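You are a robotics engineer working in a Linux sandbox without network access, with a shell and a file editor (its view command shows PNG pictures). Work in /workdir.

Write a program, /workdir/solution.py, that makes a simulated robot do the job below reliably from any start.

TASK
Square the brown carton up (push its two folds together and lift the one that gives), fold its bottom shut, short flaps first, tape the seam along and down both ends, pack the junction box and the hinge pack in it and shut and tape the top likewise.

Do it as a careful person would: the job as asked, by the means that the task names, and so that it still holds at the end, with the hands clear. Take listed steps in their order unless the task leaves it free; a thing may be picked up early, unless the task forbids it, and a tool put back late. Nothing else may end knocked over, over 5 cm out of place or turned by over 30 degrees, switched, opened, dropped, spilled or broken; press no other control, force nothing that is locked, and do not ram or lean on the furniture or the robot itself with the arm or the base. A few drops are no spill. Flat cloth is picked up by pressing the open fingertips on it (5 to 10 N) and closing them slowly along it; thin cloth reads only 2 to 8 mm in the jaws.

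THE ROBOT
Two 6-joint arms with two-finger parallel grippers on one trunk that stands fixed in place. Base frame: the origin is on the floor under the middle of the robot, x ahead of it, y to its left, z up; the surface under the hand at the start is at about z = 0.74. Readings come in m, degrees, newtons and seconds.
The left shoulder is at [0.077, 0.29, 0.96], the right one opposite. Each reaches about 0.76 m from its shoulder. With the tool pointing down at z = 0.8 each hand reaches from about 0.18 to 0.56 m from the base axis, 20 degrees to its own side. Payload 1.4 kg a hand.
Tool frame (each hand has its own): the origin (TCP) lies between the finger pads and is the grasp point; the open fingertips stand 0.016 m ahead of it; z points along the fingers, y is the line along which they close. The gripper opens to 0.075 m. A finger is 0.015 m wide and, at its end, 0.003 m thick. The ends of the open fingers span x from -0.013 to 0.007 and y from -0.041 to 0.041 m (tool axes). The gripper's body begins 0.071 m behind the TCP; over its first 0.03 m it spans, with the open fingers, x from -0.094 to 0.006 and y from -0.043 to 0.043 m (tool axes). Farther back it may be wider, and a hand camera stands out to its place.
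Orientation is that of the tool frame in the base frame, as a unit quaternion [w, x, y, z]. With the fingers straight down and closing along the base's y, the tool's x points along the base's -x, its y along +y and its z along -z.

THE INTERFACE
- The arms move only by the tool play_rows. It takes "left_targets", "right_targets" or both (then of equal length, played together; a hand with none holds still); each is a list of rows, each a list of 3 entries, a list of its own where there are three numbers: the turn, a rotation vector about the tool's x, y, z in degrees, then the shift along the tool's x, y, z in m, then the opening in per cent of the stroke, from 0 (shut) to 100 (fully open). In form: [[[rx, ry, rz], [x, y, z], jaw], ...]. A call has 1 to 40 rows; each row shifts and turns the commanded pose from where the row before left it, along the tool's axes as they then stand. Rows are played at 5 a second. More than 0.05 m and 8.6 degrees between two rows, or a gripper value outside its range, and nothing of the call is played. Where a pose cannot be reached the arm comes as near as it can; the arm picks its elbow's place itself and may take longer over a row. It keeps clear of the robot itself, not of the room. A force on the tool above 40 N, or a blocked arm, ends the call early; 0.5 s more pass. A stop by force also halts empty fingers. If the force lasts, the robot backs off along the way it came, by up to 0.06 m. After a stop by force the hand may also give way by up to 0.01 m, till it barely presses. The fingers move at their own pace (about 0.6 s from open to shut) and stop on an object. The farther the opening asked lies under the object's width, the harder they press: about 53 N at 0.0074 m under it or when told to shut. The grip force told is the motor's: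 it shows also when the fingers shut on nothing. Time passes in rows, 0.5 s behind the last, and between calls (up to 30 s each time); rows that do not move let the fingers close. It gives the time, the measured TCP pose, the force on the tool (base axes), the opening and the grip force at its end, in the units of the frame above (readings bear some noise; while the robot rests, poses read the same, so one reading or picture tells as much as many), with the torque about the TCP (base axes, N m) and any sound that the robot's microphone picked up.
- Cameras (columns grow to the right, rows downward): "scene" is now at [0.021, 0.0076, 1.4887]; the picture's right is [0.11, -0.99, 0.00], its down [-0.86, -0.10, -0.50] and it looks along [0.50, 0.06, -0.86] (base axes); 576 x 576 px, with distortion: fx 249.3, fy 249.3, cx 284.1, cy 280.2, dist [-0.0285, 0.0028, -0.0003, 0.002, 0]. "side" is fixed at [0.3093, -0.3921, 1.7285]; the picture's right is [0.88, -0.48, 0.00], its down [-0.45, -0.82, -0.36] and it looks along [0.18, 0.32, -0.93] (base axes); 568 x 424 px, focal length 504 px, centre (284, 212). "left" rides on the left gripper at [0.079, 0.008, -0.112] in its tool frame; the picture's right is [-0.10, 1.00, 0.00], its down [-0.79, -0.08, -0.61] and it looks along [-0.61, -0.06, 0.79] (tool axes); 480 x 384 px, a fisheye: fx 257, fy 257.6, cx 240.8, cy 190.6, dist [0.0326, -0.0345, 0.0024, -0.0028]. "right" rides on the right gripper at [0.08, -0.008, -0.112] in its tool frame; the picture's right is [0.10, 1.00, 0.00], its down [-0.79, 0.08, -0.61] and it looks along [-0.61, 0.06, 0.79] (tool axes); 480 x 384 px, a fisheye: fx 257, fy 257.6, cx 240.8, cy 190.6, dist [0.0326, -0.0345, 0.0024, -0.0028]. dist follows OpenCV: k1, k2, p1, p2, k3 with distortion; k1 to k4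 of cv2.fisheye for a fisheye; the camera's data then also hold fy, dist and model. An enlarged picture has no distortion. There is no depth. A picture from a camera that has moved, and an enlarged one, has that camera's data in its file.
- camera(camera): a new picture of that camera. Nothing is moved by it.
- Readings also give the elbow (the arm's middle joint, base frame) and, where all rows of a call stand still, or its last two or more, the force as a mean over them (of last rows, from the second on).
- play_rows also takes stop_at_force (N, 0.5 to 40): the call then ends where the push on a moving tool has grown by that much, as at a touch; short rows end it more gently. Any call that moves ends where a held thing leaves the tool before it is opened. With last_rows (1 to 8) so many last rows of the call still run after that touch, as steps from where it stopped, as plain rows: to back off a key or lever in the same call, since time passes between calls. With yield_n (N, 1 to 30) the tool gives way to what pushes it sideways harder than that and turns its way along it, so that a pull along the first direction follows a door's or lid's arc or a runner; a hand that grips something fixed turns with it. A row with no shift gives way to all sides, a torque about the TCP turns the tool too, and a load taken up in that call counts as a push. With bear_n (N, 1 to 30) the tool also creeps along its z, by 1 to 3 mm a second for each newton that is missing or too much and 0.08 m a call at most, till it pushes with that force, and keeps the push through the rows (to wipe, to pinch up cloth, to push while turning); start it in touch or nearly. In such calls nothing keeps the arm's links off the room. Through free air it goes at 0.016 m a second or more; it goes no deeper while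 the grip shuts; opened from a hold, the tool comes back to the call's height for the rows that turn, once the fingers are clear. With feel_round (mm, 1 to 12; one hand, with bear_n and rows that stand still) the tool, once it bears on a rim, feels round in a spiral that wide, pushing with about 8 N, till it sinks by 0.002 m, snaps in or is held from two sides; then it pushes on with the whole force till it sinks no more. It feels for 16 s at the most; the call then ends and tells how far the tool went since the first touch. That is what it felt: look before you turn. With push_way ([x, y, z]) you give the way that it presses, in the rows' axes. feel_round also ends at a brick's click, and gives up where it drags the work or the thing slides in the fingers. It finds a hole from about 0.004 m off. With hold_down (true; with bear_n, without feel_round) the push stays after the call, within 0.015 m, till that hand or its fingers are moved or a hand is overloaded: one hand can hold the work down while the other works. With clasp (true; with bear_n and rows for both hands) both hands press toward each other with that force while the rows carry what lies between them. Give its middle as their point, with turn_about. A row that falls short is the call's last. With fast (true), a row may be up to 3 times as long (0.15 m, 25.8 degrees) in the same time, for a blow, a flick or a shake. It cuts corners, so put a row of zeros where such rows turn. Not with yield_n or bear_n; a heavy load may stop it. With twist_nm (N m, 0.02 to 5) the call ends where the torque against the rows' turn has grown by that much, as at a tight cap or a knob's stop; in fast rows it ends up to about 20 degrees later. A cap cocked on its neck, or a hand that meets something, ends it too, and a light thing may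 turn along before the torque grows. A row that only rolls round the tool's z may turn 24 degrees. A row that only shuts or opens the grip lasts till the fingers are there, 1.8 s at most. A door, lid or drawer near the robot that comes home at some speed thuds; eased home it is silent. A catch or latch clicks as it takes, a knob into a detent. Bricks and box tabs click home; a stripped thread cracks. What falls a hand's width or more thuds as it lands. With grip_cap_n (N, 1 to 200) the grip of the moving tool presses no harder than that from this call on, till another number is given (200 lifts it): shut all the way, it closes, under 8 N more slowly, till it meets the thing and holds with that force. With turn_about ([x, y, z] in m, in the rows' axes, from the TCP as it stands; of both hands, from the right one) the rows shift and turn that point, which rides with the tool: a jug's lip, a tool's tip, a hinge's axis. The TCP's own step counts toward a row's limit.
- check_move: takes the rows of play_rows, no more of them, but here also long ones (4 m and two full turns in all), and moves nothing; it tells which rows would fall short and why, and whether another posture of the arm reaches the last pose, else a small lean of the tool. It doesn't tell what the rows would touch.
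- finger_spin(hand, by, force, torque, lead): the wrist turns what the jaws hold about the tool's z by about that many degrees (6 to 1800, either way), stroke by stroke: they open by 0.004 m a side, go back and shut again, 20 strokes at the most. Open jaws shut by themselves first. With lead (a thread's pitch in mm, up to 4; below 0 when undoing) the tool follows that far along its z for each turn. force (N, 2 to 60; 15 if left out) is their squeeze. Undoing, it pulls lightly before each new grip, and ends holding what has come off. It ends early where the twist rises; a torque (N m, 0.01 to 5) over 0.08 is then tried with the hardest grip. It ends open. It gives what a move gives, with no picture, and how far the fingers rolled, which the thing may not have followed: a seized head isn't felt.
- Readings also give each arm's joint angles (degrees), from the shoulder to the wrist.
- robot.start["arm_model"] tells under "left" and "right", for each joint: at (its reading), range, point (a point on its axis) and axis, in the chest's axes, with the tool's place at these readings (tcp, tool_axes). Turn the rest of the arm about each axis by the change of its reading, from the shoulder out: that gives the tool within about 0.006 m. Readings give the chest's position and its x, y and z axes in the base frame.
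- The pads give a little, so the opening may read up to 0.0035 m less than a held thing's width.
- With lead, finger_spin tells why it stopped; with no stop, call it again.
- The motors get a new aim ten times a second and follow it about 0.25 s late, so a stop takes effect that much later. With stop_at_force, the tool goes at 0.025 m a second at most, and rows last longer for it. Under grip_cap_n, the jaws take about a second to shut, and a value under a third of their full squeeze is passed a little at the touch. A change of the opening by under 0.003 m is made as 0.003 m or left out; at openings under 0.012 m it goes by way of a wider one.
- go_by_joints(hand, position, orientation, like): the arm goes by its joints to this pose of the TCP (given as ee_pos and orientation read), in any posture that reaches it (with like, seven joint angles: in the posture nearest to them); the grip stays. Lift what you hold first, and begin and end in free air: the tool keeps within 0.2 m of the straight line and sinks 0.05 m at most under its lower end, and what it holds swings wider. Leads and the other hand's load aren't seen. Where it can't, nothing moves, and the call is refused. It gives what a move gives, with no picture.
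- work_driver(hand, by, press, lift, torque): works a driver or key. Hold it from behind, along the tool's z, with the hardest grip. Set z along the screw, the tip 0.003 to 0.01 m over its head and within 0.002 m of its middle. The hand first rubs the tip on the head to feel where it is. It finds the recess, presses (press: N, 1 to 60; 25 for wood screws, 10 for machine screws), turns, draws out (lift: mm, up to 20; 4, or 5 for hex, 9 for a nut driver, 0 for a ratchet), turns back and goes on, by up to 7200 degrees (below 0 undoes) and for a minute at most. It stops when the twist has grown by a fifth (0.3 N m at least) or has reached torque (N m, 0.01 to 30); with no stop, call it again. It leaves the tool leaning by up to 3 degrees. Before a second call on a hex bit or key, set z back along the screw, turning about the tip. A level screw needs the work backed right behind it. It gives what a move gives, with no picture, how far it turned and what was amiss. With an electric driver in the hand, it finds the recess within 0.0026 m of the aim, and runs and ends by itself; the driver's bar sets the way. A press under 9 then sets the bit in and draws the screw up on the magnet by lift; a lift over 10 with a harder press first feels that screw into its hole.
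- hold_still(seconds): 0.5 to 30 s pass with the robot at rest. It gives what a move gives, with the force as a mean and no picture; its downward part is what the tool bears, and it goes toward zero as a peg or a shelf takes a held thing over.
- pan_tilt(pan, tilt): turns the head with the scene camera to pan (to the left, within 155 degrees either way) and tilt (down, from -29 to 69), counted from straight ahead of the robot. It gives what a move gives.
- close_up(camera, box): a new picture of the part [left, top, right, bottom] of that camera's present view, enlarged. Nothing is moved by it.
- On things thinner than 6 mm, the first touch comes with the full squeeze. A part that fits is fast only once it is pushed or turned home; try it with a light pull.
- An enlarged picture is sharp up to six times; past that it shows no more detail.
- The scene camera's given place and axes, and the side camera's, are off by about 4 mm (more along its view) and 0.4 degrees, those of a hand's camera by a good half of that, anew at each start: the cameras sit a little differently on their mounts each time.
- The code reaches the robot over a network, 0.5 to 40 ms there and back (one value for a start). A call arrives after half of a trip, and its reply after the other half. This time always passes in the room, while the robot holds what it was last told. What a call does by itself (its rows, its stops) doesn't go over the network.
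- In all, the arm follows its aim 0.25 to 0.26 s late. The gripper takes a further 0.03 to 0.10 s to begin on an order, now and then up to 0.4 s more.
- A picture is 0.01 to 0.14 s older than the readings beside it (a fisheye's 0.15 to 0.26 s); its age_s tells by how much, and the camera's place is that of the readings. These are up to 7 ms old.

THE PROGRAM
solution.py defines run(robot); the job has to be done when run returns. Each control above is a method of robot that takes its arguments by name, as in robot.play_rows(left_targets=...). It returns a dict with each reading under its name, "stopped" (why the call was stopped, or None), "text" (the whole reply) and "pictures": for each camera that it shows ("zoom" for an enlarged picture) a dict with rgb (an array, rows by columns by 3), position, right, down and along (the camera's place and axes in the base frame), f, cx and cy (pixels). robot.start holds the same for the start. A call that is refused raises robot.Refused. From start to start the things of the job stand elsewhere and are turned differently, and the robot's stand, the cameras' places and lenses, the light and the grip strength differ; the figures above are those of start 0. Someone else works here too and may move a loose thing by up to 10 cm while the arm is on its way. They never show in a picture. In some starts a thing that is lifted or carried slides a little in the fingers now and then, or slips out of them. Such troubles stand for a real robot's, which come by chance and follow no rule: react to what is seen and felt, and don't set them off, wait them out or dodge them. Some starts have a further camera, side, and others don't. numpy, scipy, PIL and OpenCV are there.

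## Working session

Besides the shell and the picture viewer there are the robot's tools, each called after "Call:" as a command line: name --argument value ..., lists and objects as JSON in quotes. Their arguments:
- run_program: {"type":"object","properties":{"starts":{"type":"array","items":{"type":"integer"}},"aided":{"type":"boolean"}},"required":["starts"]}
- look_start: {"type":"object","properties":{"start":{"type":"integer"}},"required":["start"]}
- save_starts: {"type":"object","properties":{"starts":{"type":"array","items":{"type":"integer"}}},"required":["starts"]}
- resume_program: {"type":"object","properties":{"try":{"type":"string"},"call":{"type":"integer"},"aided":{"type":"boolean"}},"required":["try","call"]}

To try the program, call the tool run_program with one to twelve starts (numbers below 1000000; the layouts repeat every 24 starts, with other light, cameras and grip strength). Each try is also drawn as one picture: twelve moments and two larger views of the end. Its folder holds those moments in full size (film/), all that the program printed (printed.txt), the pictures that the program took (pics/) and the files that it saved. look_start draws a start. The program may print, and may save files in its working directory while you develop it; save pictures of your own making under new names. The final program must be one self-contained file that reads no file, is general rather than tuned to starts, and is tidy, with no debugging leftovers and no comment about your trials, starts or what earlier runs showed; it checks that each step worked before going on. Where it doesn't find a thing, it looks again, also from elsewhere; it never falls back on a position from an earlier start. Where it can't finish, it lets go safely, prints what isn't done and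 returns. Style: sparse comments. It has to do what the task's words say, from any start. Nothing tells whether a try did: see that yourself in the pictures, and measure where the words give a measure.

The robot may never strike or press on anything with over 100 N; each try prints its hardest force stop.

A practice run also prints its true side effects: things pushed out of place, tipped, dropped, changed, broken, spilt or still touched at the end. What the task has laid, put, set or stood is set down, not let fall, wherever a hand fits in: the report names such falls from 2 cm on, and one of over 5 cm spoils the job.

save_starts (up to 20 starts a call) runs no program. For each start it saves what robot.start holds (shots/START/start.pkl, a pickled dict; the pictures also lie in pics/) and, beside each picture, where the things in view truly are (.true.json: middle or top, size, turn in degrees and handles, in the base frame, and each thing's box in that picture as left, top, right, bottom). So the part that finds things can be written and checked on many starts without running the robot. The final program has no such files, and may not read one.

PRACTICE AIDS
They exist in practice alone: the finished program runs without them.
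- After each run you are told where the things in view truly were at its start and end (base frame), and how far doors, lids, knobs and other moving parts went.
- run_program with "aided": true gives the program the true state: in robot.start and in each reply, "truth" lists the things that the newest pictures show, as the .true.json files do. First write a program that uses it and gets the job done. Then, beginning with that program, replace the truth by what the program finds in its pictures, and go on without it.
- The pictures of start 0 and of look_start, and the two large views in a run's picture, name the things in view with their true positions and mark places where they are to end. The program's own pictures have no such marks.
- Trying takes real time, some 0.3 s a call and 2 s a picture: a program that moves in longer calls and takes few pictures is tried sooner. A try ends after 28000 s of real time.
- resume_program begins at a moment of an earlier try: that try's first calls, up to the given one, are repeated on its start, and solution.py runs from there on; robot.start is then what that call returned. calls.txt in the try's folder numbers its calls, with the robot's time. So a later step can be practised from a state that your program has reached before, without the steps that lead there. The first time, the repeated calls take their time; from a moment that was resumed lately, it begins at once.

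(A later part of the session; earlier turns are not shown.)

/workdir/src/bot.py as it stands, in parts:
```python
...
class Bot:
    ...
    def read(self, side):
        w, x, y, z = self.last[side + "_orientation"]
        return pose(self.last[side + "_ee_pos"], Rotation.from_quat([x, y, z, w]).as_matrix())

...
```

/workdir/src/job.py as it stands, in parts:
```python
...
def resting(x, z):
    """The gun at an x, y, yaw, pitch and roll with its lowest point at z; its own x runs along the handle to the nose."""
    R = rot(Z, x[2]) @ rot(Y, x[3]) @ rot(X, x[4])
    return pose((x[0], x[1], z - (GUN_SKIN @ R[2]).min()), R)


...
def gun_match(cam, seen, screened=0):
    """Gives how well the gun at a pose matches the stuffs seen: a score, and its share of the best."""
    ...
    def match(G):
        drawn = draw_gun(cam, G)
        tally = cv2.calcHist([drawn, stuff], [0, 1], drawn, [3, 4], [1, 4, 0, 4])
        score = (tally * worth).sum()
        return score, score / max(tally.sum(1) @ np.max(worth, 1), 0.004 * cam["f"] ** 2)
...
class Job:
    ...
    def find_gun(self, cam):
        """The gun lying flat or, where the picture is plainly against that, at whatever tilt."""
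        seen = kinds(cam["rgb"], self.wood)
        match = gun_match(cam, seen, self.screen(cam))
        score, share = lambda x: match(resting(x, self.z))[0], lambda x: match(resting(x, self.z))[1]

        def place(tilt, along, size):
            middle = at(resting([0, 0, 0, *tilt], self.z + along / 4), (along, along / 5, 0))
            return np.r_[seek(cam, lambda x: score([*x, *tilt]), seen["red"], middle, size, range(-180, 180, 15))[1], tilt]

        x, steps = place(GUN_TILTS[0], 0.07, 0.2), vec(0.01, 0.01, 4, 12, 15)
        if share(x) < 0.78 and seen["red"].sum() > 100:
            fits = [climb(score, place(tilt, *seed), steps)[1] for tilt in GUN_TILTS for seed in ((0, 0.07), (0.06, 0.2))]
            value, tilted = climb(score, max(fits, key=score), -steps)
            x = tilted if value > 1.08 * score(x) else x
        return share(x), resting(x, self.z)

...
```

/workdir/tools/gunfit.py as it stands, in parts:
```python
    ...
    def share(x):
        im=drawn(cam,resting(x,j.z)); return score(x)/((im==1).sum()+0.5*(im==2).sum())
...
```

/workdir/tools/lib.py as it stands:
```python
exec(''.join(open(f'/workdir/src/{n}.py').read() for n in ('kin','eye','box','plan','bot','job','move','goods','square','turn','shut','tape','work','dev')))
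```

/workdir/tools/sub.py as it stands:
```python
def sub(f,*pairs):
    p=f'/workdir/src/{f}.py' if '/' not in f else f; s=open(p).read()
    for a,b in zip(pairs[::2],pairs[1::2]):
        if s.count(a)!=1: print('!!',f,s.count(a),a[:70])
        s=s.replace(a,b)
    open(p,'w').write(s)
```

View /workdir/v/a.png

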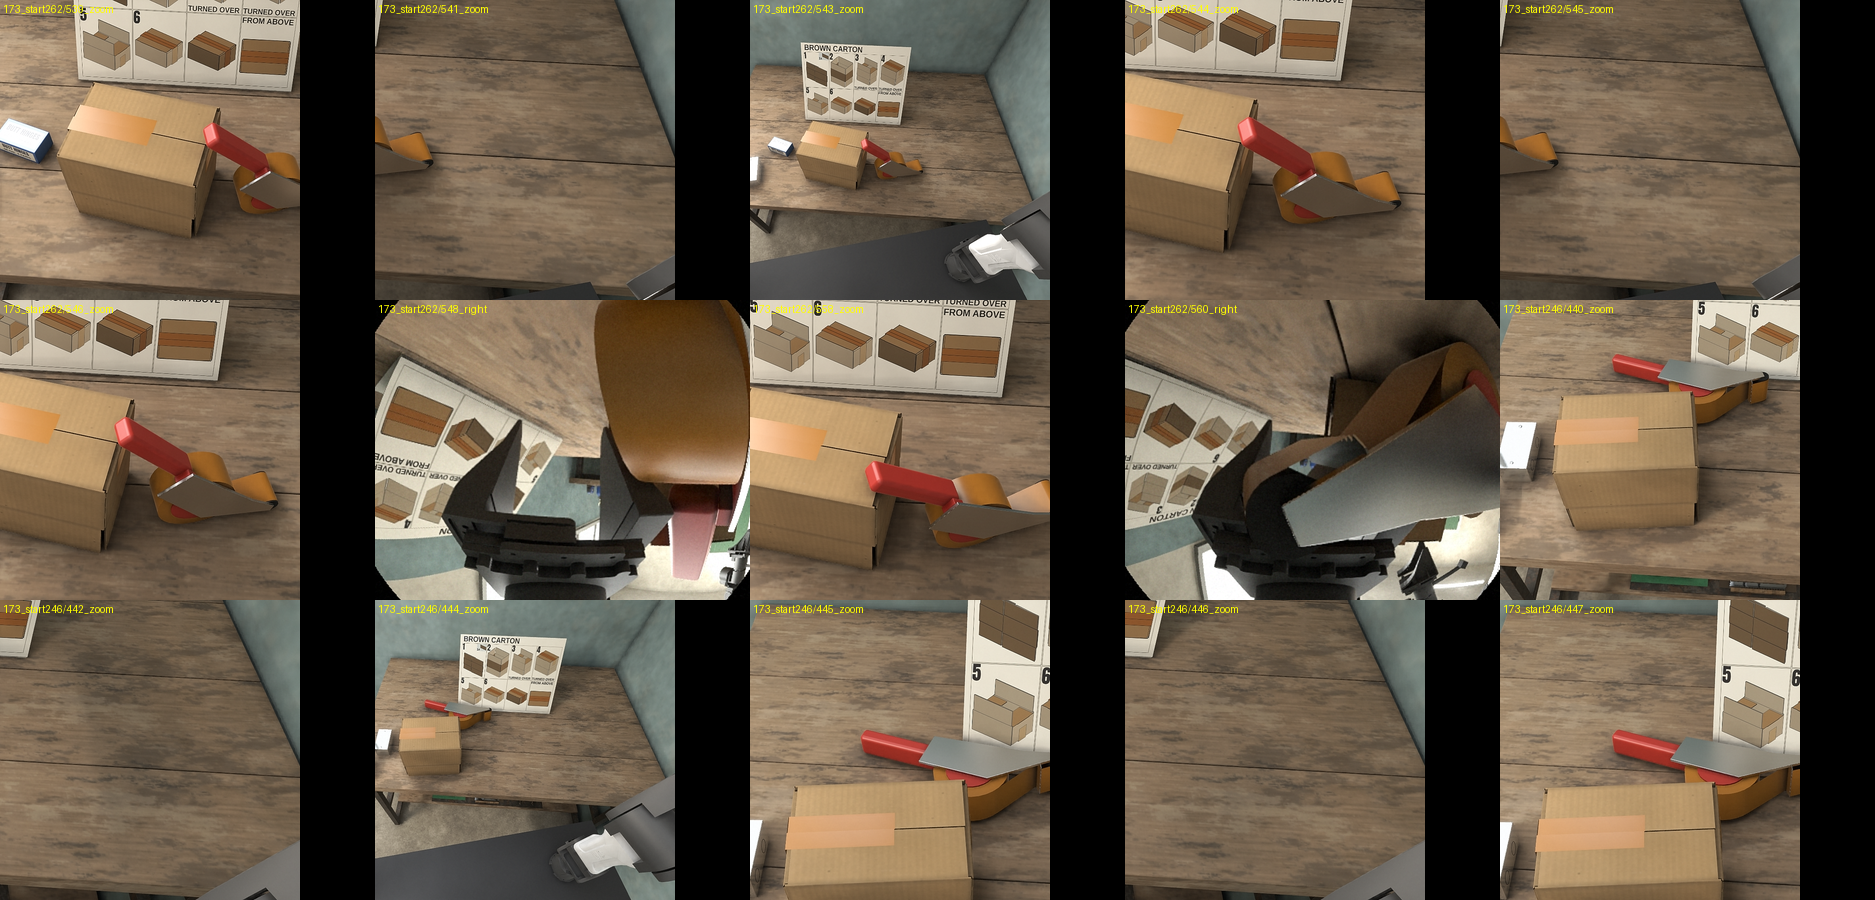

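```bash
cd /workdir && python3 - <<'E'
exec(open('tools/sub.py').read())
sub('/workdir/src/job.py','''        if share(x) < 0.78 and seen["red"].sum() > 100:''','''        if gun_match(cam, seen)(resting(x, self.z))[1] < 0.78 and seen["red"].sum() > 100:''')
sub('/workdir/src/job.py','''        score, share = lambda x: match(resting(x, self.z))[0], lambda x: match(resting(x, self.z))[1]
''','''        score = lambda x: match(resting(x, self.z))[0]
''','''        return share(x), resting(x, self.z)''','''        return match(resting(x, self.z))[1], resting(x, self.z)''')
E
cat tools/guns.py | head -30; grep -h -A4 "^shift " runs/1[2-7]*/out.txt | grep -E "^shift|handle" | sed -E 's/^(shift [-0-9.]+).*/\1/; s/.* (o[0-9]+)$/\1/; /recover/d' | tr '\n' ' ' | sed 's/shift/;/g'
```

```text
exec(open('/workdir/tools/data.py').read())
class Eye:
    Refused=Exception
    def close_up(s,**k): return dict(pictures=dict(zoom=loadcam(s.f)))
def looked(run,n,f):
    if run=='130_start122':
        b,j=offline('127_start119',295)
        sc=loadcam(sorted(glob.glob(f'/workdir/runs/{run}/pics/*scene.png'))[-1]); j.scene=sc; j.z=0.749
        cams=[sc]+[placed({k:c[k] for k in ('rgb','f','cx','cy')},view(sc)) for c in map(loadcam,sorted(glob.glob(f'/workdir/runs/{run}/pics/*zoom.png'))[:3])]
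        j.chart(mosaic(cams,j.z)); j.carton=(pose((0.475,-0.039,j.carton[0][2,3]),j.carton[0][:3,:3]),*j.carton[1:])
    else: b,j=offline(run,n)
    j.robot=Eye(); j.robot.f=f
    j.zoom=lambda p,s: Job.zoom(j,p,s)
    return j,Job.look(j,vec(0.5,0,0.74),0.4)
cases=pickle.load(open('/workdir/v/gunset.pkl','rb'))
; 1.47 o22 ; 1.52 o22 ; 1.52 o22 ; 1.35 o22 ; 1.49 o22 ; 2.17 o22 ; 1.32 o22 ; 1.48 o22 ; 1.44 o22 ; 1.52 o22 ; 1.52 o22 ; 2.19 o0 ; 1.45 o0 ; 1.45 o0 ; 1.45 o0 ; 1.45 o0 ; 2.19 o0 ; 2.19 o0 ; 2.19 o0 ; 2.19 o0 ; 2.19 o0 ; 2.19 o0 ; 2.19 o0 ; 2.19 o0 ; 1.46 o0 ; 1.46 o0 ; 1.46 o0 ; 1.46 o0 ; 1.47 o0 ; 1.46 o0 ; 2.19 o0 ; 2.18 o0 ; 2.19 o0 ; 2.19 o0 ; 2.19 o0 ; 2.19 o0 ; 2.19 o0 ; 2.19 o0 ; 2.19 o0 ; 2.19 o0 ; 2.19 o0 ; 2.02 o22 ; 2.02 o0 ; 2.02 o0 ; 2.02 o0 ; 2.02 o0 ; 2.02 o0 ; 1.61 o22 ; 2.09 o34 ; 2.11 ; 2.11 o34 ; 2.11 ; 2.11 o0 ; 2.11 o34 ; 2.11 o0 ; 2.11 o0 ; 1.61 o34 ; 2.51 o22 ; 2.34 o22 ; 2.42 o22 ; 2.03 o34 ; 2.46 o22 ; 2.01 o34 ; 2.42 o22 ; 2.01 o34 ; 2.01 o34 ; 2.47 o22 ; 2.02 o34 ; 2.34 o22 ; 2.01 o34 ; 1.95 o34 ; 2.4 o22 ; 2.21 o22 ; 1.97 o34 ; 2.32 o22 ; 1.98 o34 ; 1.98 o34 ; 1.98 o34 ; 1.98 o34 ; 1.98 o34 ; 2.11 o22 ; 1.97 o34 ; 0.1 ; 0.29 ; 0.4 ; 0.4 ; 0.29 ; 0.4 ; 0.4 ; 0.4 ; 0.4 ; 0.9 o22 ; 2.39 o22 ; -1.5 o22 ; 1.18 o34 ; 2.18 o22 ; 0.71 o34 ; 2.42 o22 ; 2.45 o22 ; 2.52 o22 ; 2.44 o22 ; 2.47 ; 2.48 o22 ; 1.08 o47 ; 1.08 o47 ; 0.51 o47 ; 0.16 o47 ; -0.29 o49 ; -0.17 o47 ; -0.29 o48 ; -0.29 o47 ; -2.42 o40 ; 1.97 o34 ; 2.01 o34 ; 2.49 o22 ; 2.51 o22 ; 2.52 o22 ; 2.51 o22 ; 2.48 o22 ; 2.45 o22 ; 2.45 o22 ; 2.51 o22 ; 2.5 o22 ; 2.52 o22 ; 2.52 o22 ; 2.52 o22 ; 2.52 o22 ; 2.52 o22 ; 2.52 o22 ; 2.52 o22 ; 2.5 o22 ; -4.07 ; -6.72 ; -6.66 ; -6.63 ; -6.68 ; -6.69 ; -6.63 ; -6.73 ; -6.7 ; -6.69 ; -6.62 ; -6.76 ; 2.52 o22 ; 2.52 o22 ; 2.52 o22 ; 2.52 o22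 ; 2.48 o22 ; 2.51 o22 ; 2.52 o22 ; 2.52 o22 ; 0.77 o0 ; 0.86 o0 
```

```bash
cd /workdir && ls && diff -r src src_bak_171; cmp solution.py final_171.py; wc -l final_171.py
```

```text
__pycache__
cal
exp
final_130.py
final_136.py
final_145.py
final_148.py
final_157.py
final_163.py
final_169.py
final_171.py
in69.png
in82.png
pics
runs
shots
solution.py
src
src_bak_102
src_bak_121
src_bak_127
src_bak_130
src_bak_136
src_bak_144
src_bak_147
src_bak_157
src_bak_163
src_bak_169
src_bak_171
start0
tools
v
diff -r src/job.py src_bak_171/job.py
42c42
< def gun_match(cam, seen, screened=0):
---
> def gun_match(cam, seen):
44c44
<     stuff = np.uint8(seen["red"] + 2 * seen["tape"] + 3 * seen["wood"] + 4 * screened * (1 - seen["red"] - seen["wood"]))
---
>     stuff = np.uint8(seen["red"] + 2 * seen["tape"] + 3 * seen["wood"])
150a151
>         self.G = self.find_gun(self.overview(-0.6))[1]
153d153
<         self.G = self.find_gun(self.overview(-0.6))[1]
167,171d166
<     def screen(self, cam):
<         """Where the carton may hide things in a picture."""
<         K, angle, flaps = self.carton
<         return cover(cam, [board for board in at(K, corners(boards(angle, flaps))) if board[:, 2].max() > self.z + 0.08])
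< 
175c170,171
<         screened = self.screen(cam)
---
>         K, angle, flaps = self.carton
>         screened = cover(cam, [board for board in at(K, corners(boards(angle, flaps))) if board[:, 2].max() > self.z + 0.08])
191,192c187,188
<         match = gun_match(cam, seen, self.screen(cam))
<         score = lambda x: match(resting(x, self.z))[0]
---
>         match = gun_match(cam, seen)
>         score, share = lambda x: match(resting(x, self.z))[0], lambda x: match(resting(x, self.z))[1]
199c195
<         if gun_match(cam, seen)(resting(x, self.z))[1] < 0.78 and seen["red"].sum() > 100:
---
>         if share(x) < 0.78 and seen["red"].sum() > 100:
203c199
<         return match(resting(x, self.z))[1], resting(x, self.z)
---
>         return share(x), resting(x, self.z)
2031 final_171.py
```

```bash
cd /workdir && wc -l src/*.py && sed -n 1,330p src/job.py
```

```text
   136 src/bot.py
    30 src/box.py
   258 src/dev.py
   242 src/eye.py
   155 src/goods.py
   291 src/job.py
   150 src/kin.py
    17 src/main.py
   112 src/move.py
   105 src/plan.py
   199 src/shut.py
   169 src/square.py
   243 src/tape.py
   165 src/turn.py
    33 src/work.py
  2305 total


ORIGIN = np.zeros(3)
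SIGN = {"left": 1, "right": -1}
PARK = {"left": pose((0.2, 0.47, 1.0), down(50, 10)), "right": pose((0.12, -0.5, 1.0), down(-70, 10))}
SURVEY = ((0.44, 0.12, -0.28, 0.92, 0, 15, 0), (0.33, 0.12, -0.22, 0.97, -20, 30, -20), (0.36, 0.3, -0.48, 0.9, -50, 20, -50),
          (0.48, 0.28, -0.44, 0.88, -85, 5, -85), (0.5, 0.24, -0.2, 0.95, -60, 45, -10), (0.44, 0.2, -0.08, 0.9, -95, 35, -80),
          (0.5, 0.14, -0.12, 0.88, -25, 40, -30), (0.42, -0.04, -0.34, 0.9, -10, 45, -75), (0.42, 0.07, -0.33, 0.9, 55, 20, -20),
          (0.46, 0.26, -0.42, 0.85, -85, 52, -5))
GOODS = {"hinge pack": vec(0.085, 0.05, 0.034) / 2, "junction box": vec(0.102, 0.054, 0.042) / 2}


def drum(radius, middle, *heights):
    return np.array([(x, y, z) for x, y in zip(*arc(radius, np.arange(0, 360, 15))) for z in heights]) + middle


ROLL, ROLLER, NOSE, GUN_MIDDLE = vec(0.126, 0.027, 0), vec(0.2345, -0.0335, 0), vec(0.246, 0, -0.029), vec(0.11, 0.015, 0)
HANDLE = np.r_[CUBE * (0.0625, 0.012, 0.01), CUBE * (0.0625, 0.007, 0.015)] + X * 0.002
PLATE = np.array([(x, y, -0.029) for x, y in ((0.05, -0.015), (0.05, 0.04), (0.16, 0.04), (0.235, -0.04))])
RED, TAPE, STEEL = 1, 2, 3
GUN_SHAPES = ((HANDLE, RED), (drum(0.036, ROLL, 0.025), RED), (drum(0.013, ROLL, 0.03), RED), (drum(0.036, ROLL, -0.025), RED),
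              (drum(0.055, ROLL, -0.024, 0.024), TAPE), (drum(0.012, ROLLER, -0.024, 0.024), TAPE), (PLATE, STEEL))
GUN_SKIN = np.vstack([shape for shape, _ in GUN_SHAPES])
GUN_PARTS = (ORIGIN, (0.064, 0.013, 0.016)), (ROLL, (0.055, 0.055, 0.029)), ((0.21, -0.022, 0), (0.038, 0.025, 0.029))
GUN_TILTS = (0, 0), (-5, 180), (49, -90), (14, -90), (-21, -90), (-6, 90)


def resting(x, z):
    """The gun at an x, y, yaw, pitch and roll with its lowest point at z; its own x runs along the handle to the nose."""
    R = rot(Z, x[2]) @ rot(Y, x[3]) @ rot(X, x[4])
    return pose((x[0], x[1], z - (GUN_SKIN @ R[2]).min()), R)


def draw_gun(cam, G):
    eye, picture = at(inv(G), cam["position"]), np.zeros(cam["rgb"].shape[:2], np.uint8)
    order = lambda middle: (round(middle[2], 3) * eye[2], -np.linalg.norm(middle - eye))
    for shape, stuff in sorted(GUN_SHAPES, key=lambda part: order(part[0].mean(0))):
        cv2.fillConvexPoly(picture, cv2.convexHull(np.int32(project(cam, at(G, shape)) * 16)), stuff, shift=4)
    return picture


def gun_match(cam, seen, screened=0):
    """Gives how well the gun at a pose matches the stuffs seen: a score, and its share of the best."""
    stuff = np.uint8(seen["red"] + 2 * seen["tape"] + 3 * seen["wood"] + 4 * screened * (1 - seen["red"] - seen["wood"]))
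    worth = (-0.3, 1, -1, -1), (-0.1, -0.5, 0.5, -0.5), (0, -0.5, -0.5, 0)

    def match(G):
        drawn = draw_gun(cam, G)
        tally = cv2.calcHist([drawn, stuff], [0, 1], drawn, [3, 4], [1, 4, 0, 4])
        score = (tally * worth).sum()
        return score, score / max(tally.sum(1) @ np.max(worth, 1), 0.004 * cam["f"] ** 2)
    return match


def planar(x, z):
    return pose((x[0], x[1], z), rot(Z, x[2]))


def corners(solids):
    return [at(P, CUBE * half) for P, half in solids]


class Job:
    def __init__(self, bot):
        self.bot, self.robot = bot, bot.robot
        self.z, self.things, self.carton = 0.74, {}, None

    def move(self, jaws=None, rest=0, **goals):
        self.bot.play(**{s: self.bot.swing(s, T) for s, T in goals.items()}, jaws=jaws, rest=rest)

    def zoom(self, point, size):
        u, v = project(self.scene, point)
        half = size / 2 * self.scene["f"] / ((point - self.scene["position"]) @ self.scene["along"])
        box = np.clip([u - half, v - half, u + half, v + half], 0, self.pixels).round().astype(int).tolist()
        cam = self.robot.close_up(camera="scene", box=box)["pictures"]["zoom"]
        return placed({k: cam[k] for k in ("rgb", "f", "cx", "cy")}, view(self.scene))

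    def look(self, point, size):
        return self.masked(self.zoom(point, size), [part for s in SIDES for part in limbs(s, self.bot.hand(s), self.bot.opening(s))])

    def masked(self, cam, arms):
        """An enlarged picture with masks of what stands on the bench in it."""
        clear, free = 1 - cover(cam, corners([self.leaflet])), 1 - cover(cam, arms)
        bench, above = (cover(cam, [np.r_[self.outline, self.outline + Z * h]]) & free for h in (0, 0.06))
        stuff = kinds(cam["rgb"], self.wood)
        masks = {name: mask * clear for name, mask in stuff.items()}
        self.latest = dict(cam, shade=shade(cam["rgb"]), bench=bench, above=above, pale=stuff["grey"] + stuff["blue"], **masks)
        return self.latest

    def overview(self, y):
        return self.look(vec(0.52, y / 2 - 0.05, self.z), 1.2)

    def glance(self, side):
        mount, wood = self.eyes[side]
        cam = placed(dict(self.robot.camera(camera=side)["pictures"][side].items()), self.bot.hand(side) @ mount)
        return dict(cam, **kinds(cam["rgb"], wood))

    def chart(self, top):
        """Finds the bench's near left corner and the leaflet in the top view; gives where the bench is bare."""
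        self.wood = commonest(tint(top[200:480, 300:900]))
        stuff = kinds(top, self.wood)
        front = front_edge(top, stuff, vec(0.55, -0.15, self.z))
        x, y, _ = np.moveaxis(at(inv(front), grid(self.z)), -1, 0)
        wooden = np.histogram(y, np.arange(0, 1, 0.005), weights=(1 - stuff["grey"] - stuff["blue"]) * (abs(x - 0.25) < 0.25))[0]
        end = 0.005 * np.argmax(wooden < 0.35 * wooden.max())
        self.bench, y = front @ pose(Y * end), y - end
        wood, paper = (cv2.morphologyEx(np.uint8(stuff[kind] * (x > near) * (x < 0.62) * (y < -edge) * (y > -1.1)), cv2.MORPH_OPEN, np.ones((5, 5)))
                       for kind, near, edge in (("wood", 0.005, 0.005), ("grey", 0.2, 0.02)))
        self.outline = np.array([grid(self.z)[i, j] for (j, i), in cv2.convexHull(cv2.findNonZero(wood))])
        outline = max(cv2.findContours(paper, cv2.RETR_EXTERNAL, cv2.CHAIN_APPROX_SIMPLE)[0], key=cv2.contourArea)
        ring = [grid(self.z)[i, j] for (j, i), in cv2.approxPolyDP(cv2.convexHull(outline), 6, True)]
        a, b = max(zip(ring, np.roll(ring, -1, 0)), key=lambda edge: edge[1][1] - edge[0][1])
        self.foot = pose((a + b) / 2, rot(Z, heading(b - a) - 90))
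        self.leaflet = self.foot @ pose(R=rot(Y, 27)) @ pose((0.008, 0, 0.148)), vec(0.012, np.linalg.norm(b - a) / 2 + 0.005, 0.155)
        return (stuff["wood"] > 0) & (x > 0) & (y < 0)

    def survey(self):
        bot = self.bot
        self.move(**PARK)
        self.robot.pan_tilt(pan=-10, tilt=58)
        self.scene = dict(self.robot.camera(camera="scene")["pictures"]["scene"].items())
        self.pixels = len(self.scene["rgb"])
        cams = [self.scene] + [self.zoom(vec(0.52, y, self.z), 0.55) for y in (0.2, -0.48, -0.14)]
        top = mosaic(cams, self.z)
        bare = cv2.medianBlur(np.uint8(self.chart(top)), 9) > 0
        shots, slips = [], {s: [] for s in SIDES}
        for x, *ys, z, yaw, lean, toward in SURVEY:
            goals = {s: pose((x, y, z), down(SIGN[s] * yaw, lean, SIGN[s] * toward)) for s, y in zip(SIDES, ys)}
            near = max(0.05 - clearance(s, T, [self.leaflet], 0.075, bot.cargo[s]) for s, T in goals.items())
            self.move(rest=1, **{s: shifted(T, -X * max(near, 0) * 1.3) for s, T in goals.items()})
            for s in SIDES:
                cam = dict(self.robot.camera(camera=s)["pictures"][s].items())
                q, mount = ik(s, bot.read(s))[0], inv(bot.read(s)) @ view(cam)
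                guess = placed(cam, fk(s, q + np.mean(slips[s] or [0], 0)) @ mount)
                found = locate(guess, top, self.z, bare, (30 if slips[s] else 80, 8, 3))
                if found:
                    shots.append((s, q, mount, cam, *found[1:]))
                    slips[s].append(ik(s, view(found[0]) @ inv(mount))[0] - q)
        if min(map(len, slips.values())) < 3:
            raise Halt("the hand cameras do not make out the bench")
        doubt = [max(1, np.linalg.norm(logm(fk(s, np.mean(slips[s], 0))[:3, :3] @ FLANGE.T)) / 0.055) for s in SIDES]
        self.scene, self.z, bot.errors = calibrate(self.scene, self.z, shots, doubt)
        self.chart(mosaic([placed(cam, view(self.scene)) for cam in cams], self.z))
        self.scene.pop("rgb")
        SLIP.update({s: arm[:6] for s, arm in bot.errors.items()})
        print("calib", [len(s[4]) for s in shots], np.round(doubt, 1), "z", round(self.z, 4), [np.degrees(a[:6]).round(1) for a in bot.errors.values()]); self.shots = shots if hasattr(bot, "fake") else None
        bot.cmd = {s: bot.hand(s) for s in SIDES}
        self.eyes = {s: (nudged(mount, bot.errors[s][18:]), np.median(tint(cam["rgb"])[tuple(np.int32(pixels).T[::-1])], 0))
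                     for s, _, mount, cam, _, pixels in shots[::-1]}
        self.move(**PARK)
        cam = self.overview(-0.1)
        self.carton = self.find_flat(self.look(self.find_flat(cam)[:3, 3] - Z * 0.07, 0.5)), 2, np.zeros(8)
        self.G = self.find_gun(self.overview(-0.6))[1]
        for name in GOODS:
            self.things[name] = self.find_good(cam, name)[1:]
            self.good(name)
        self.gun_place = self.gun()

    def find_flat(self, cam):
        shapes = corners((pose(Z * (SHORT / 2 + BOARD)) @ P, half) for P, half in boards(2, np.zeros(8)))
        weight = cam["card"] - cam["wood"]
        _, x = seek(cam, lambda x: covered(cam, at(planar(x, self.z), shapes), weight), cam["card"], Z * self.z, 0.25, range(-180, 0, 15))
        slots = np.array([(-0.03, v, 0.011) for v in np.r_[0.055:0.11:0.005, -0.11:-0.055:0.005]])
        light = lambda x: np.min([sample(cam, at(planar(x, self.z), slots + X * u)[None])[0].mean() for u in np.arange(-0.004, 0.0041, 0.001)])
        return planar(min(x, x + (0, 0, 180), key=light), self.z + SHORT / 2 + BOARD)

    def screen(self, cam):
        """Where the carton may hide things in a picture."""
        K, angle, flaps = self.carton
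        return cover(cam, [board for board in at(K, corners(boards(angle, flaps))) if board[:, 2].max() > self.z + 0.08])

    def find_good(self, cam, name):
        """The junction box is a mirror: only its top differs from the bench."""
        others = cover(cam, corners((P, half + 0.002) for n, (P, half) in self.things.items() if n != name))
        screened = self.screen(cam)
        pale, found = (cam["grey"] + cam["blue"]) * np.float32(0.3 * cam["bench"] + 0.7 * cam["above"]) * (1 - others), []
        blue, printed = cam["blue"] * (cam["shade"][..., :2].sum(-1) < -0.09), name == "hinge pack"
        weight = pale - cam["wood"] + cam["card"] * (1.3 * screened - 1) + blue * (1 if printed else -1)
        for half, doubt in ((GOODS[name], 0), (GOODS[name][[0, 2, 1]], 0.06)):
            def score(x):
                box = at(planar(x, self.z + half[2]), CUBE * half)
                return cv2.mean(weight, cover(cam, [box if printed else box[1::2]]))[0] + contrast(cam, box[[1, 3, 7, 5, 1]])
            clue = pale * cam["bench"] * (1 - screened) * (blue if printed else 1)
            value, x = seek(cam, score, clue, Z * (self.z + 1.6 * half[2]), 0.07, range(0, 180, 15), 3)
            found.append((value - doubt, planar(x, self.z + half[2]), half))
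        return max(found, key=lambda one: one[0])

    def find_gun(self, cam):
        """The gun lying flat or, where the picture is plainly against that, at whatever tilt."""
        seen = kinds(cam["rgb"], self.wood)
        match = gun_match(cam, seen, self.screen(cam))
        score = lambda x: match(resting(x, self.z))[0]

        def place(tilt, along, size):
            middle = at(resting([0, 0, 0, *tilt], self.z + along / 4), (along, along / 5, 0))
            return np.r_[seek(cam, lambda x: score([*x, *tilt]), seen["red"], middle, size, range(-180, 180, 15))[1], tilt]

        x, steps = place(GUN_TILTS[0], 0.07, 0.2), vec(0.01, 0.01, 4, 12, 15)
        if gun_match(cam, seen)(resting(x, self.z))[1] < 0.78 and seen["red"].sum() > 100:
            fits = [climb(score, place(tilt, *seed), steps)[1] for tilt in GUN_TILTS for seed in ((0, 0.07), (0.06, 0.2))]
            value, tilted = climb(score, max(fits, key=score), -steps)
            x = tilted if value > 1.08 * score(x) else x
        return match(resting(x, self.z))[1], resting(x, self.z)

    def find_carton(self, cam, K, angle, flaps):
        weight, posture = cam["card"] - cam["wood"], pose(Z * K[2, 3], K[:3, :3])
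        shapes = at(posture, corners(boards(angle, flaps)))
        score = lambda x, shapes: covered(cam, at(planar(x, 0), shapes), weight) / cam["f"] ** 2
        _, x = seek(cam, lambda x: score(x, shapes), cam["card"], shapes.mean((0, 1)), 0.22, range(-36, 37, 12))
        x = climb(lambda x: score(x, at(posture, corners(boards(x[3], flaps)))), np.r_[x, angle], vec(0.004, 0.004, 2, 4))[1]
        mask = cover(cam, at(planar(x, 0) @ posture, corners(boards(x[3], flaps))))
        seen = (cam["card"] * mask).sum()
        return (seen - (cam["wood"] * mask).sum()) / max((cam["card"] * (cam["bench"] | mask)).sum(), 0.4 * mask.sum(), 1), planar(x, 0) @ posture, x[3], flaps

    def search(self, name, find, point, size, enough):
        """Looks where the thing was; failing that, over the whole bench with the arms drawn aside, and then from a hand, behind the carton too."""
        found = find(self.look(point, size))
        if found[0] < enough:
            print("!! again", name, found[0])
            self.stand_back()
            found = max((find(self.look(p, size)) for p in (find(self.overview(point[1]))[1][:3, 3], point)), key=lambda one: one[0])
        if np.linalg.norm(found[1][:2, 3] - point[:2]) > size / 4:
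            print("!! moved", name); found = find(self.look(found[1][:3, 3], size))
        if found[0] < enough * 1.1: print(f"<{name} {found[0]:.2f}>", end=" ")
        if found[0] > enough * 0.8:
            return found[1:]
        for p in (point, self.carton[0][:3, 3] + (0.12, 0.06, 0)):
            found = find(self.peer(p)); print("!! peer", round(found[0], 2), found[1][:3, 3].round(3), round(heading(found[1][:3, 0])))
            if found[0] > enough:
                return found[1:]
        raise Halt(f"the {name} is not to be seen")

    def good(self, name):
        self.things[name] = self.search(name, lambda cam: self.find_good(cam, name), self.things[name][0][:3, 3], 0.32, 1.35)
        return self.things[name]

    def gun(self):
        self.G, = self.search("tape gun", self.find_gun, at(self.G, X * 0.06), 0.45, 0.55)
        return self.G

    def see(self, *beliefs):
        """The carton's pose, the angle of its walls and those of its flaps, in whichever believed posture fits best."""
        beliefs = beliefs or [self.carton]
        find = lambda cam: max((self.find_carton(cam, *belief) for belief in beliefs), key=lambda found: found[0])
        K, angle, flaps = self.search("carton", find, beliefs[0][0][:3, 3], 0.46, 0.85)
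        if K[1, 0] > 0 and K[2, 1] > 0.7:
            K, flaps = K @ pose((0, 0, arc(SHORT, angle)[1] - SHORT), rot(Y, 180)), flaps[[2, 3, 0, 1, 6, 7, 4, 5]]
        self.carton = K, angle, flaps
        return self.carton

    def find_flaps(self, cam, K, angle, flaps):
        """The upper flaps' angles; a short flap under a folded long one counts as shut."""
        found = flaps.copy()
        for i in (4, 6, 5, 7) * 2:
            if i % 2:
                options = [90] if max(found[[4, 6]]) > 24 else range(0, 106, 3)
            else:
                options = [*(range(39, 52, 3) if i == 6 and found[4] > 80 else range(-33, 64, 3)), 90]
            found[i] = self.find_flap(cam, K, angle, bent(found, {i: flaps[i]}), i, options)
        return found

    def see_flaps(self):
        for _ in range(2):
            K, angle, flaps = self.see()
            if min(flaps[4:]) > 85 and self.taped(-0.01, 0.01) > 0.8:
                break
            self.carton = K, angle, self.find_flaps(self.latest, K, angle, flaps); print("flaps", self.carton[2][4:])
            if abs(self.carton[2] - flaps)[::2].max() < 8:
                break

    def taped(self, start, end):
        """The share of this stretch of the seam that is redder than the card beside it, or gleams."""
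        K, cam = self.carton[0], self.latest
        strips = at(K, [[(u, HEIGHT, k * v) for u in np.linspace(start, last, 40)] for v, last in ((0.008, end), (0.048, 0.09)) for k in (-1, 1)])
        red, light = (sample(cam, strips, cam[layer])[0][..., 0] for layer in ("shade", "rgb"))
        share = np.mean((red[:2] > np.median(red[2:]) + 0.05) | (light[:2] > np.median(light[2:]) * 1.09)); print("taped", round(share, 2))
        return share

    def find_flap(self, cam, K, angle, flaps, i, options):
        """An upper flap's angle by the edges between the boards; near the believed one unless the picture is plainly against that."""
        (below, beside), weight = edges(cam), (cam["card"] - cam["wood"]) / 10
        sheets = [(K @ P, half + X * BOARD) for P, half in boards(angle, bent(flaps, {i: 0}))]
        P, half = sheets.pop(4 + i)
        layers = np.array([0 * weight] + [nearness(cam, *sheet) for sheet in sheets])
        front, others = layers.max(0), np.uint8(layers.argmax(0))

        def score(a):
            faces = np.where(nearness(cam, P @ pose(-Y * FLAP / 2, rot(X, a)) @ pose(Y * FLAP / 2), half) > front, np.uint8(99), others)
            borders = below[1:][faces[1:] != faces[:-1]].sum() + beside[:, 1:][faces[:, 1:] != faces[:, :-1]].sum()
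            return borders + weight[faces > 0].sum() + 40 / (1 + ((a - flaps[i]) / 15) ** 2)
        return max(options, key=score)
```

```bash
cd /workdir && cat /tmp/t1.py; cat exp/e102.py; cat tools/drops.py
```

```text
exec(open('/workdir/tools/lib.py').read())
sys=__import__('sys'); sys.path.insert(0,'/workdir/tools'); from mont import mont
from PIL import Image
class F(Work):
    def __init__(s): pass
j=F(); j.z=0.7473; j.things={}
K=pose((0.57,-0.064,0.864),rot(Z,77)@rot(X,-90))
j.carton=K,90,vec(90,90,90,90,0,0,0,0)
c=np.mean([at(K,P[:3,3]) for P,h in boards(90,j.carton[2])[:4]],0); K[:2,3]+=vec(0.5,-0.047)-c[:2]
ims=[]
for n in (334,336,337,339,341):
    cam={k:np.array(v) if isinstance(v,list) else v for k,v in json.load(open(f'runs/171_start262/pics/{n}_zoom.json')).items()}
    cam['rgb']=np.array(Image.open(f'runs/171_start262/pics/{n}_zoom.png').convert('RGB'))
    if n in(334,341): j.wood=commonest(tint(cam['rgb']))
    t=time.time(); s,G=j.find_gun(cam); print(n,round(s,2),G[:3,3],Rotation.from_matrix(G[:3,:3]).as_euler('ZYX',True).round(),round(time.time()-t,1))
    im=cam['rgb'].copy(); d=draw_gun(cam,G); im[cv2.Canny(d*60,10,20)>0]=(0,255,0); im[cv2.Canny(j.screen(cam)*200,10,20)>0]=(0,0,255); ims.append(Image.fromarray(im))
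mont(ims[1:4],'v/a.png',3,480)
CAP=1200
def run(robot):
    b,j=begin(robot); rng=np.random.default_rng(int(robot.start["left_ee_pos"][0]*1e5)+SEED); left=[None]; plan=[None]
    def play_rows(**k):
        b.robot.n+=1
        if b.robot.n>CAP: raise RuntimeError("cap")
        rows=k.get("right_targets")
        if left[0] is not None and j.H is not None and rows:
            for i,r in enumerate(rows):
                left[0]-=np.linalg.norm(r[1])
                if left[0]<0:
                    left[0]=None; n=min(i+3,len(rows)); print(f"\nDROP call {b.robot.n} row {i}/{len(rows)}")
                    k={key:(v[:n] if key.endswith("targets") else v) for key,v in k.items()}
                    k["right_targets"]=[[r[0],r[1],r[2] if m<i else 42] for m,r in enumerate(rows[:n])]
                    robot.play_rows(**k); b.robot.n+=1
                    r=robot.play_rows(right_targets=[[[0,0,0],[0,0,0],42]]*6+[[[0,0,0],[0,0,0],0]])
                    r=dict({key:v for key,v in r.items() if key!="pictures"}); r["stopped"]="test: the held thing left the tool"
                    b.robot.n+=1; g=[t for t in robot.camera(camera="scene")["truth"] if "gun" in t["name"]]; print("LANDED",*[(t["handles"][0],t["centre"],t["tilt"]) for t in g],r["right_opening"])
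                    return r
        return robot.play_rows(**k)
    b.robot.play_rows=play_rows
    def check(self):
        Work.check_hold(self); left[0],plan[0]=plan[0],None
    Aided.check_hold=check
    try:
        j.prepare(); j.square(); j.stand(j.site + X * 0.01, (-106, -98)); j.tape_half(); j.turn(j.spot,180,1.5)
        for k in range(8):
            plan[0]=rng.uniform(0.08,0.36)
            j.shut()
            with j.guarded():
                j.take_gun(); j.tape(j.carton[0]); j.lay_gun(); j.lift_off()
            left[0]=None
            j.see(); j.restore_gun(); j.see(); print("RESTORED",k,b.robot.n)
    except Halt as e: print('HALT',b.robot.n,e); j.recover(); j.stand_back(); j.overview(-0.3)
    finally:
        robot.pan_tilt(pan=120,tilt=0)
SEED=0
import glob,re,sys
for f in sorted(glob.glob(f'/workdir/runs/{sys.argv[1]}_*/out.txt')):
    print(f.split('/')[-2])
    for part in open(f).read().split('DROP call ')[1:]:
        part=re.split('(?<=RESTORED)',part)[0]
        land=re.search(r'LANDED(.*)',part).group(1)
        op=float(land.split()[-1])
        rs=re.findall(r'restore (.*)',part)
        if op>0.012 and len(rs)<2 and 'laid' in part: print('  held',end=''); continue
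        print('  ',part.split()[0],re.sub(r'0\.|[\[\],()]','',land),'|',re.sub(r'\s+',' ',rs[0]) if rs else '',len(rs),re.findall('HALT.*',part))
```

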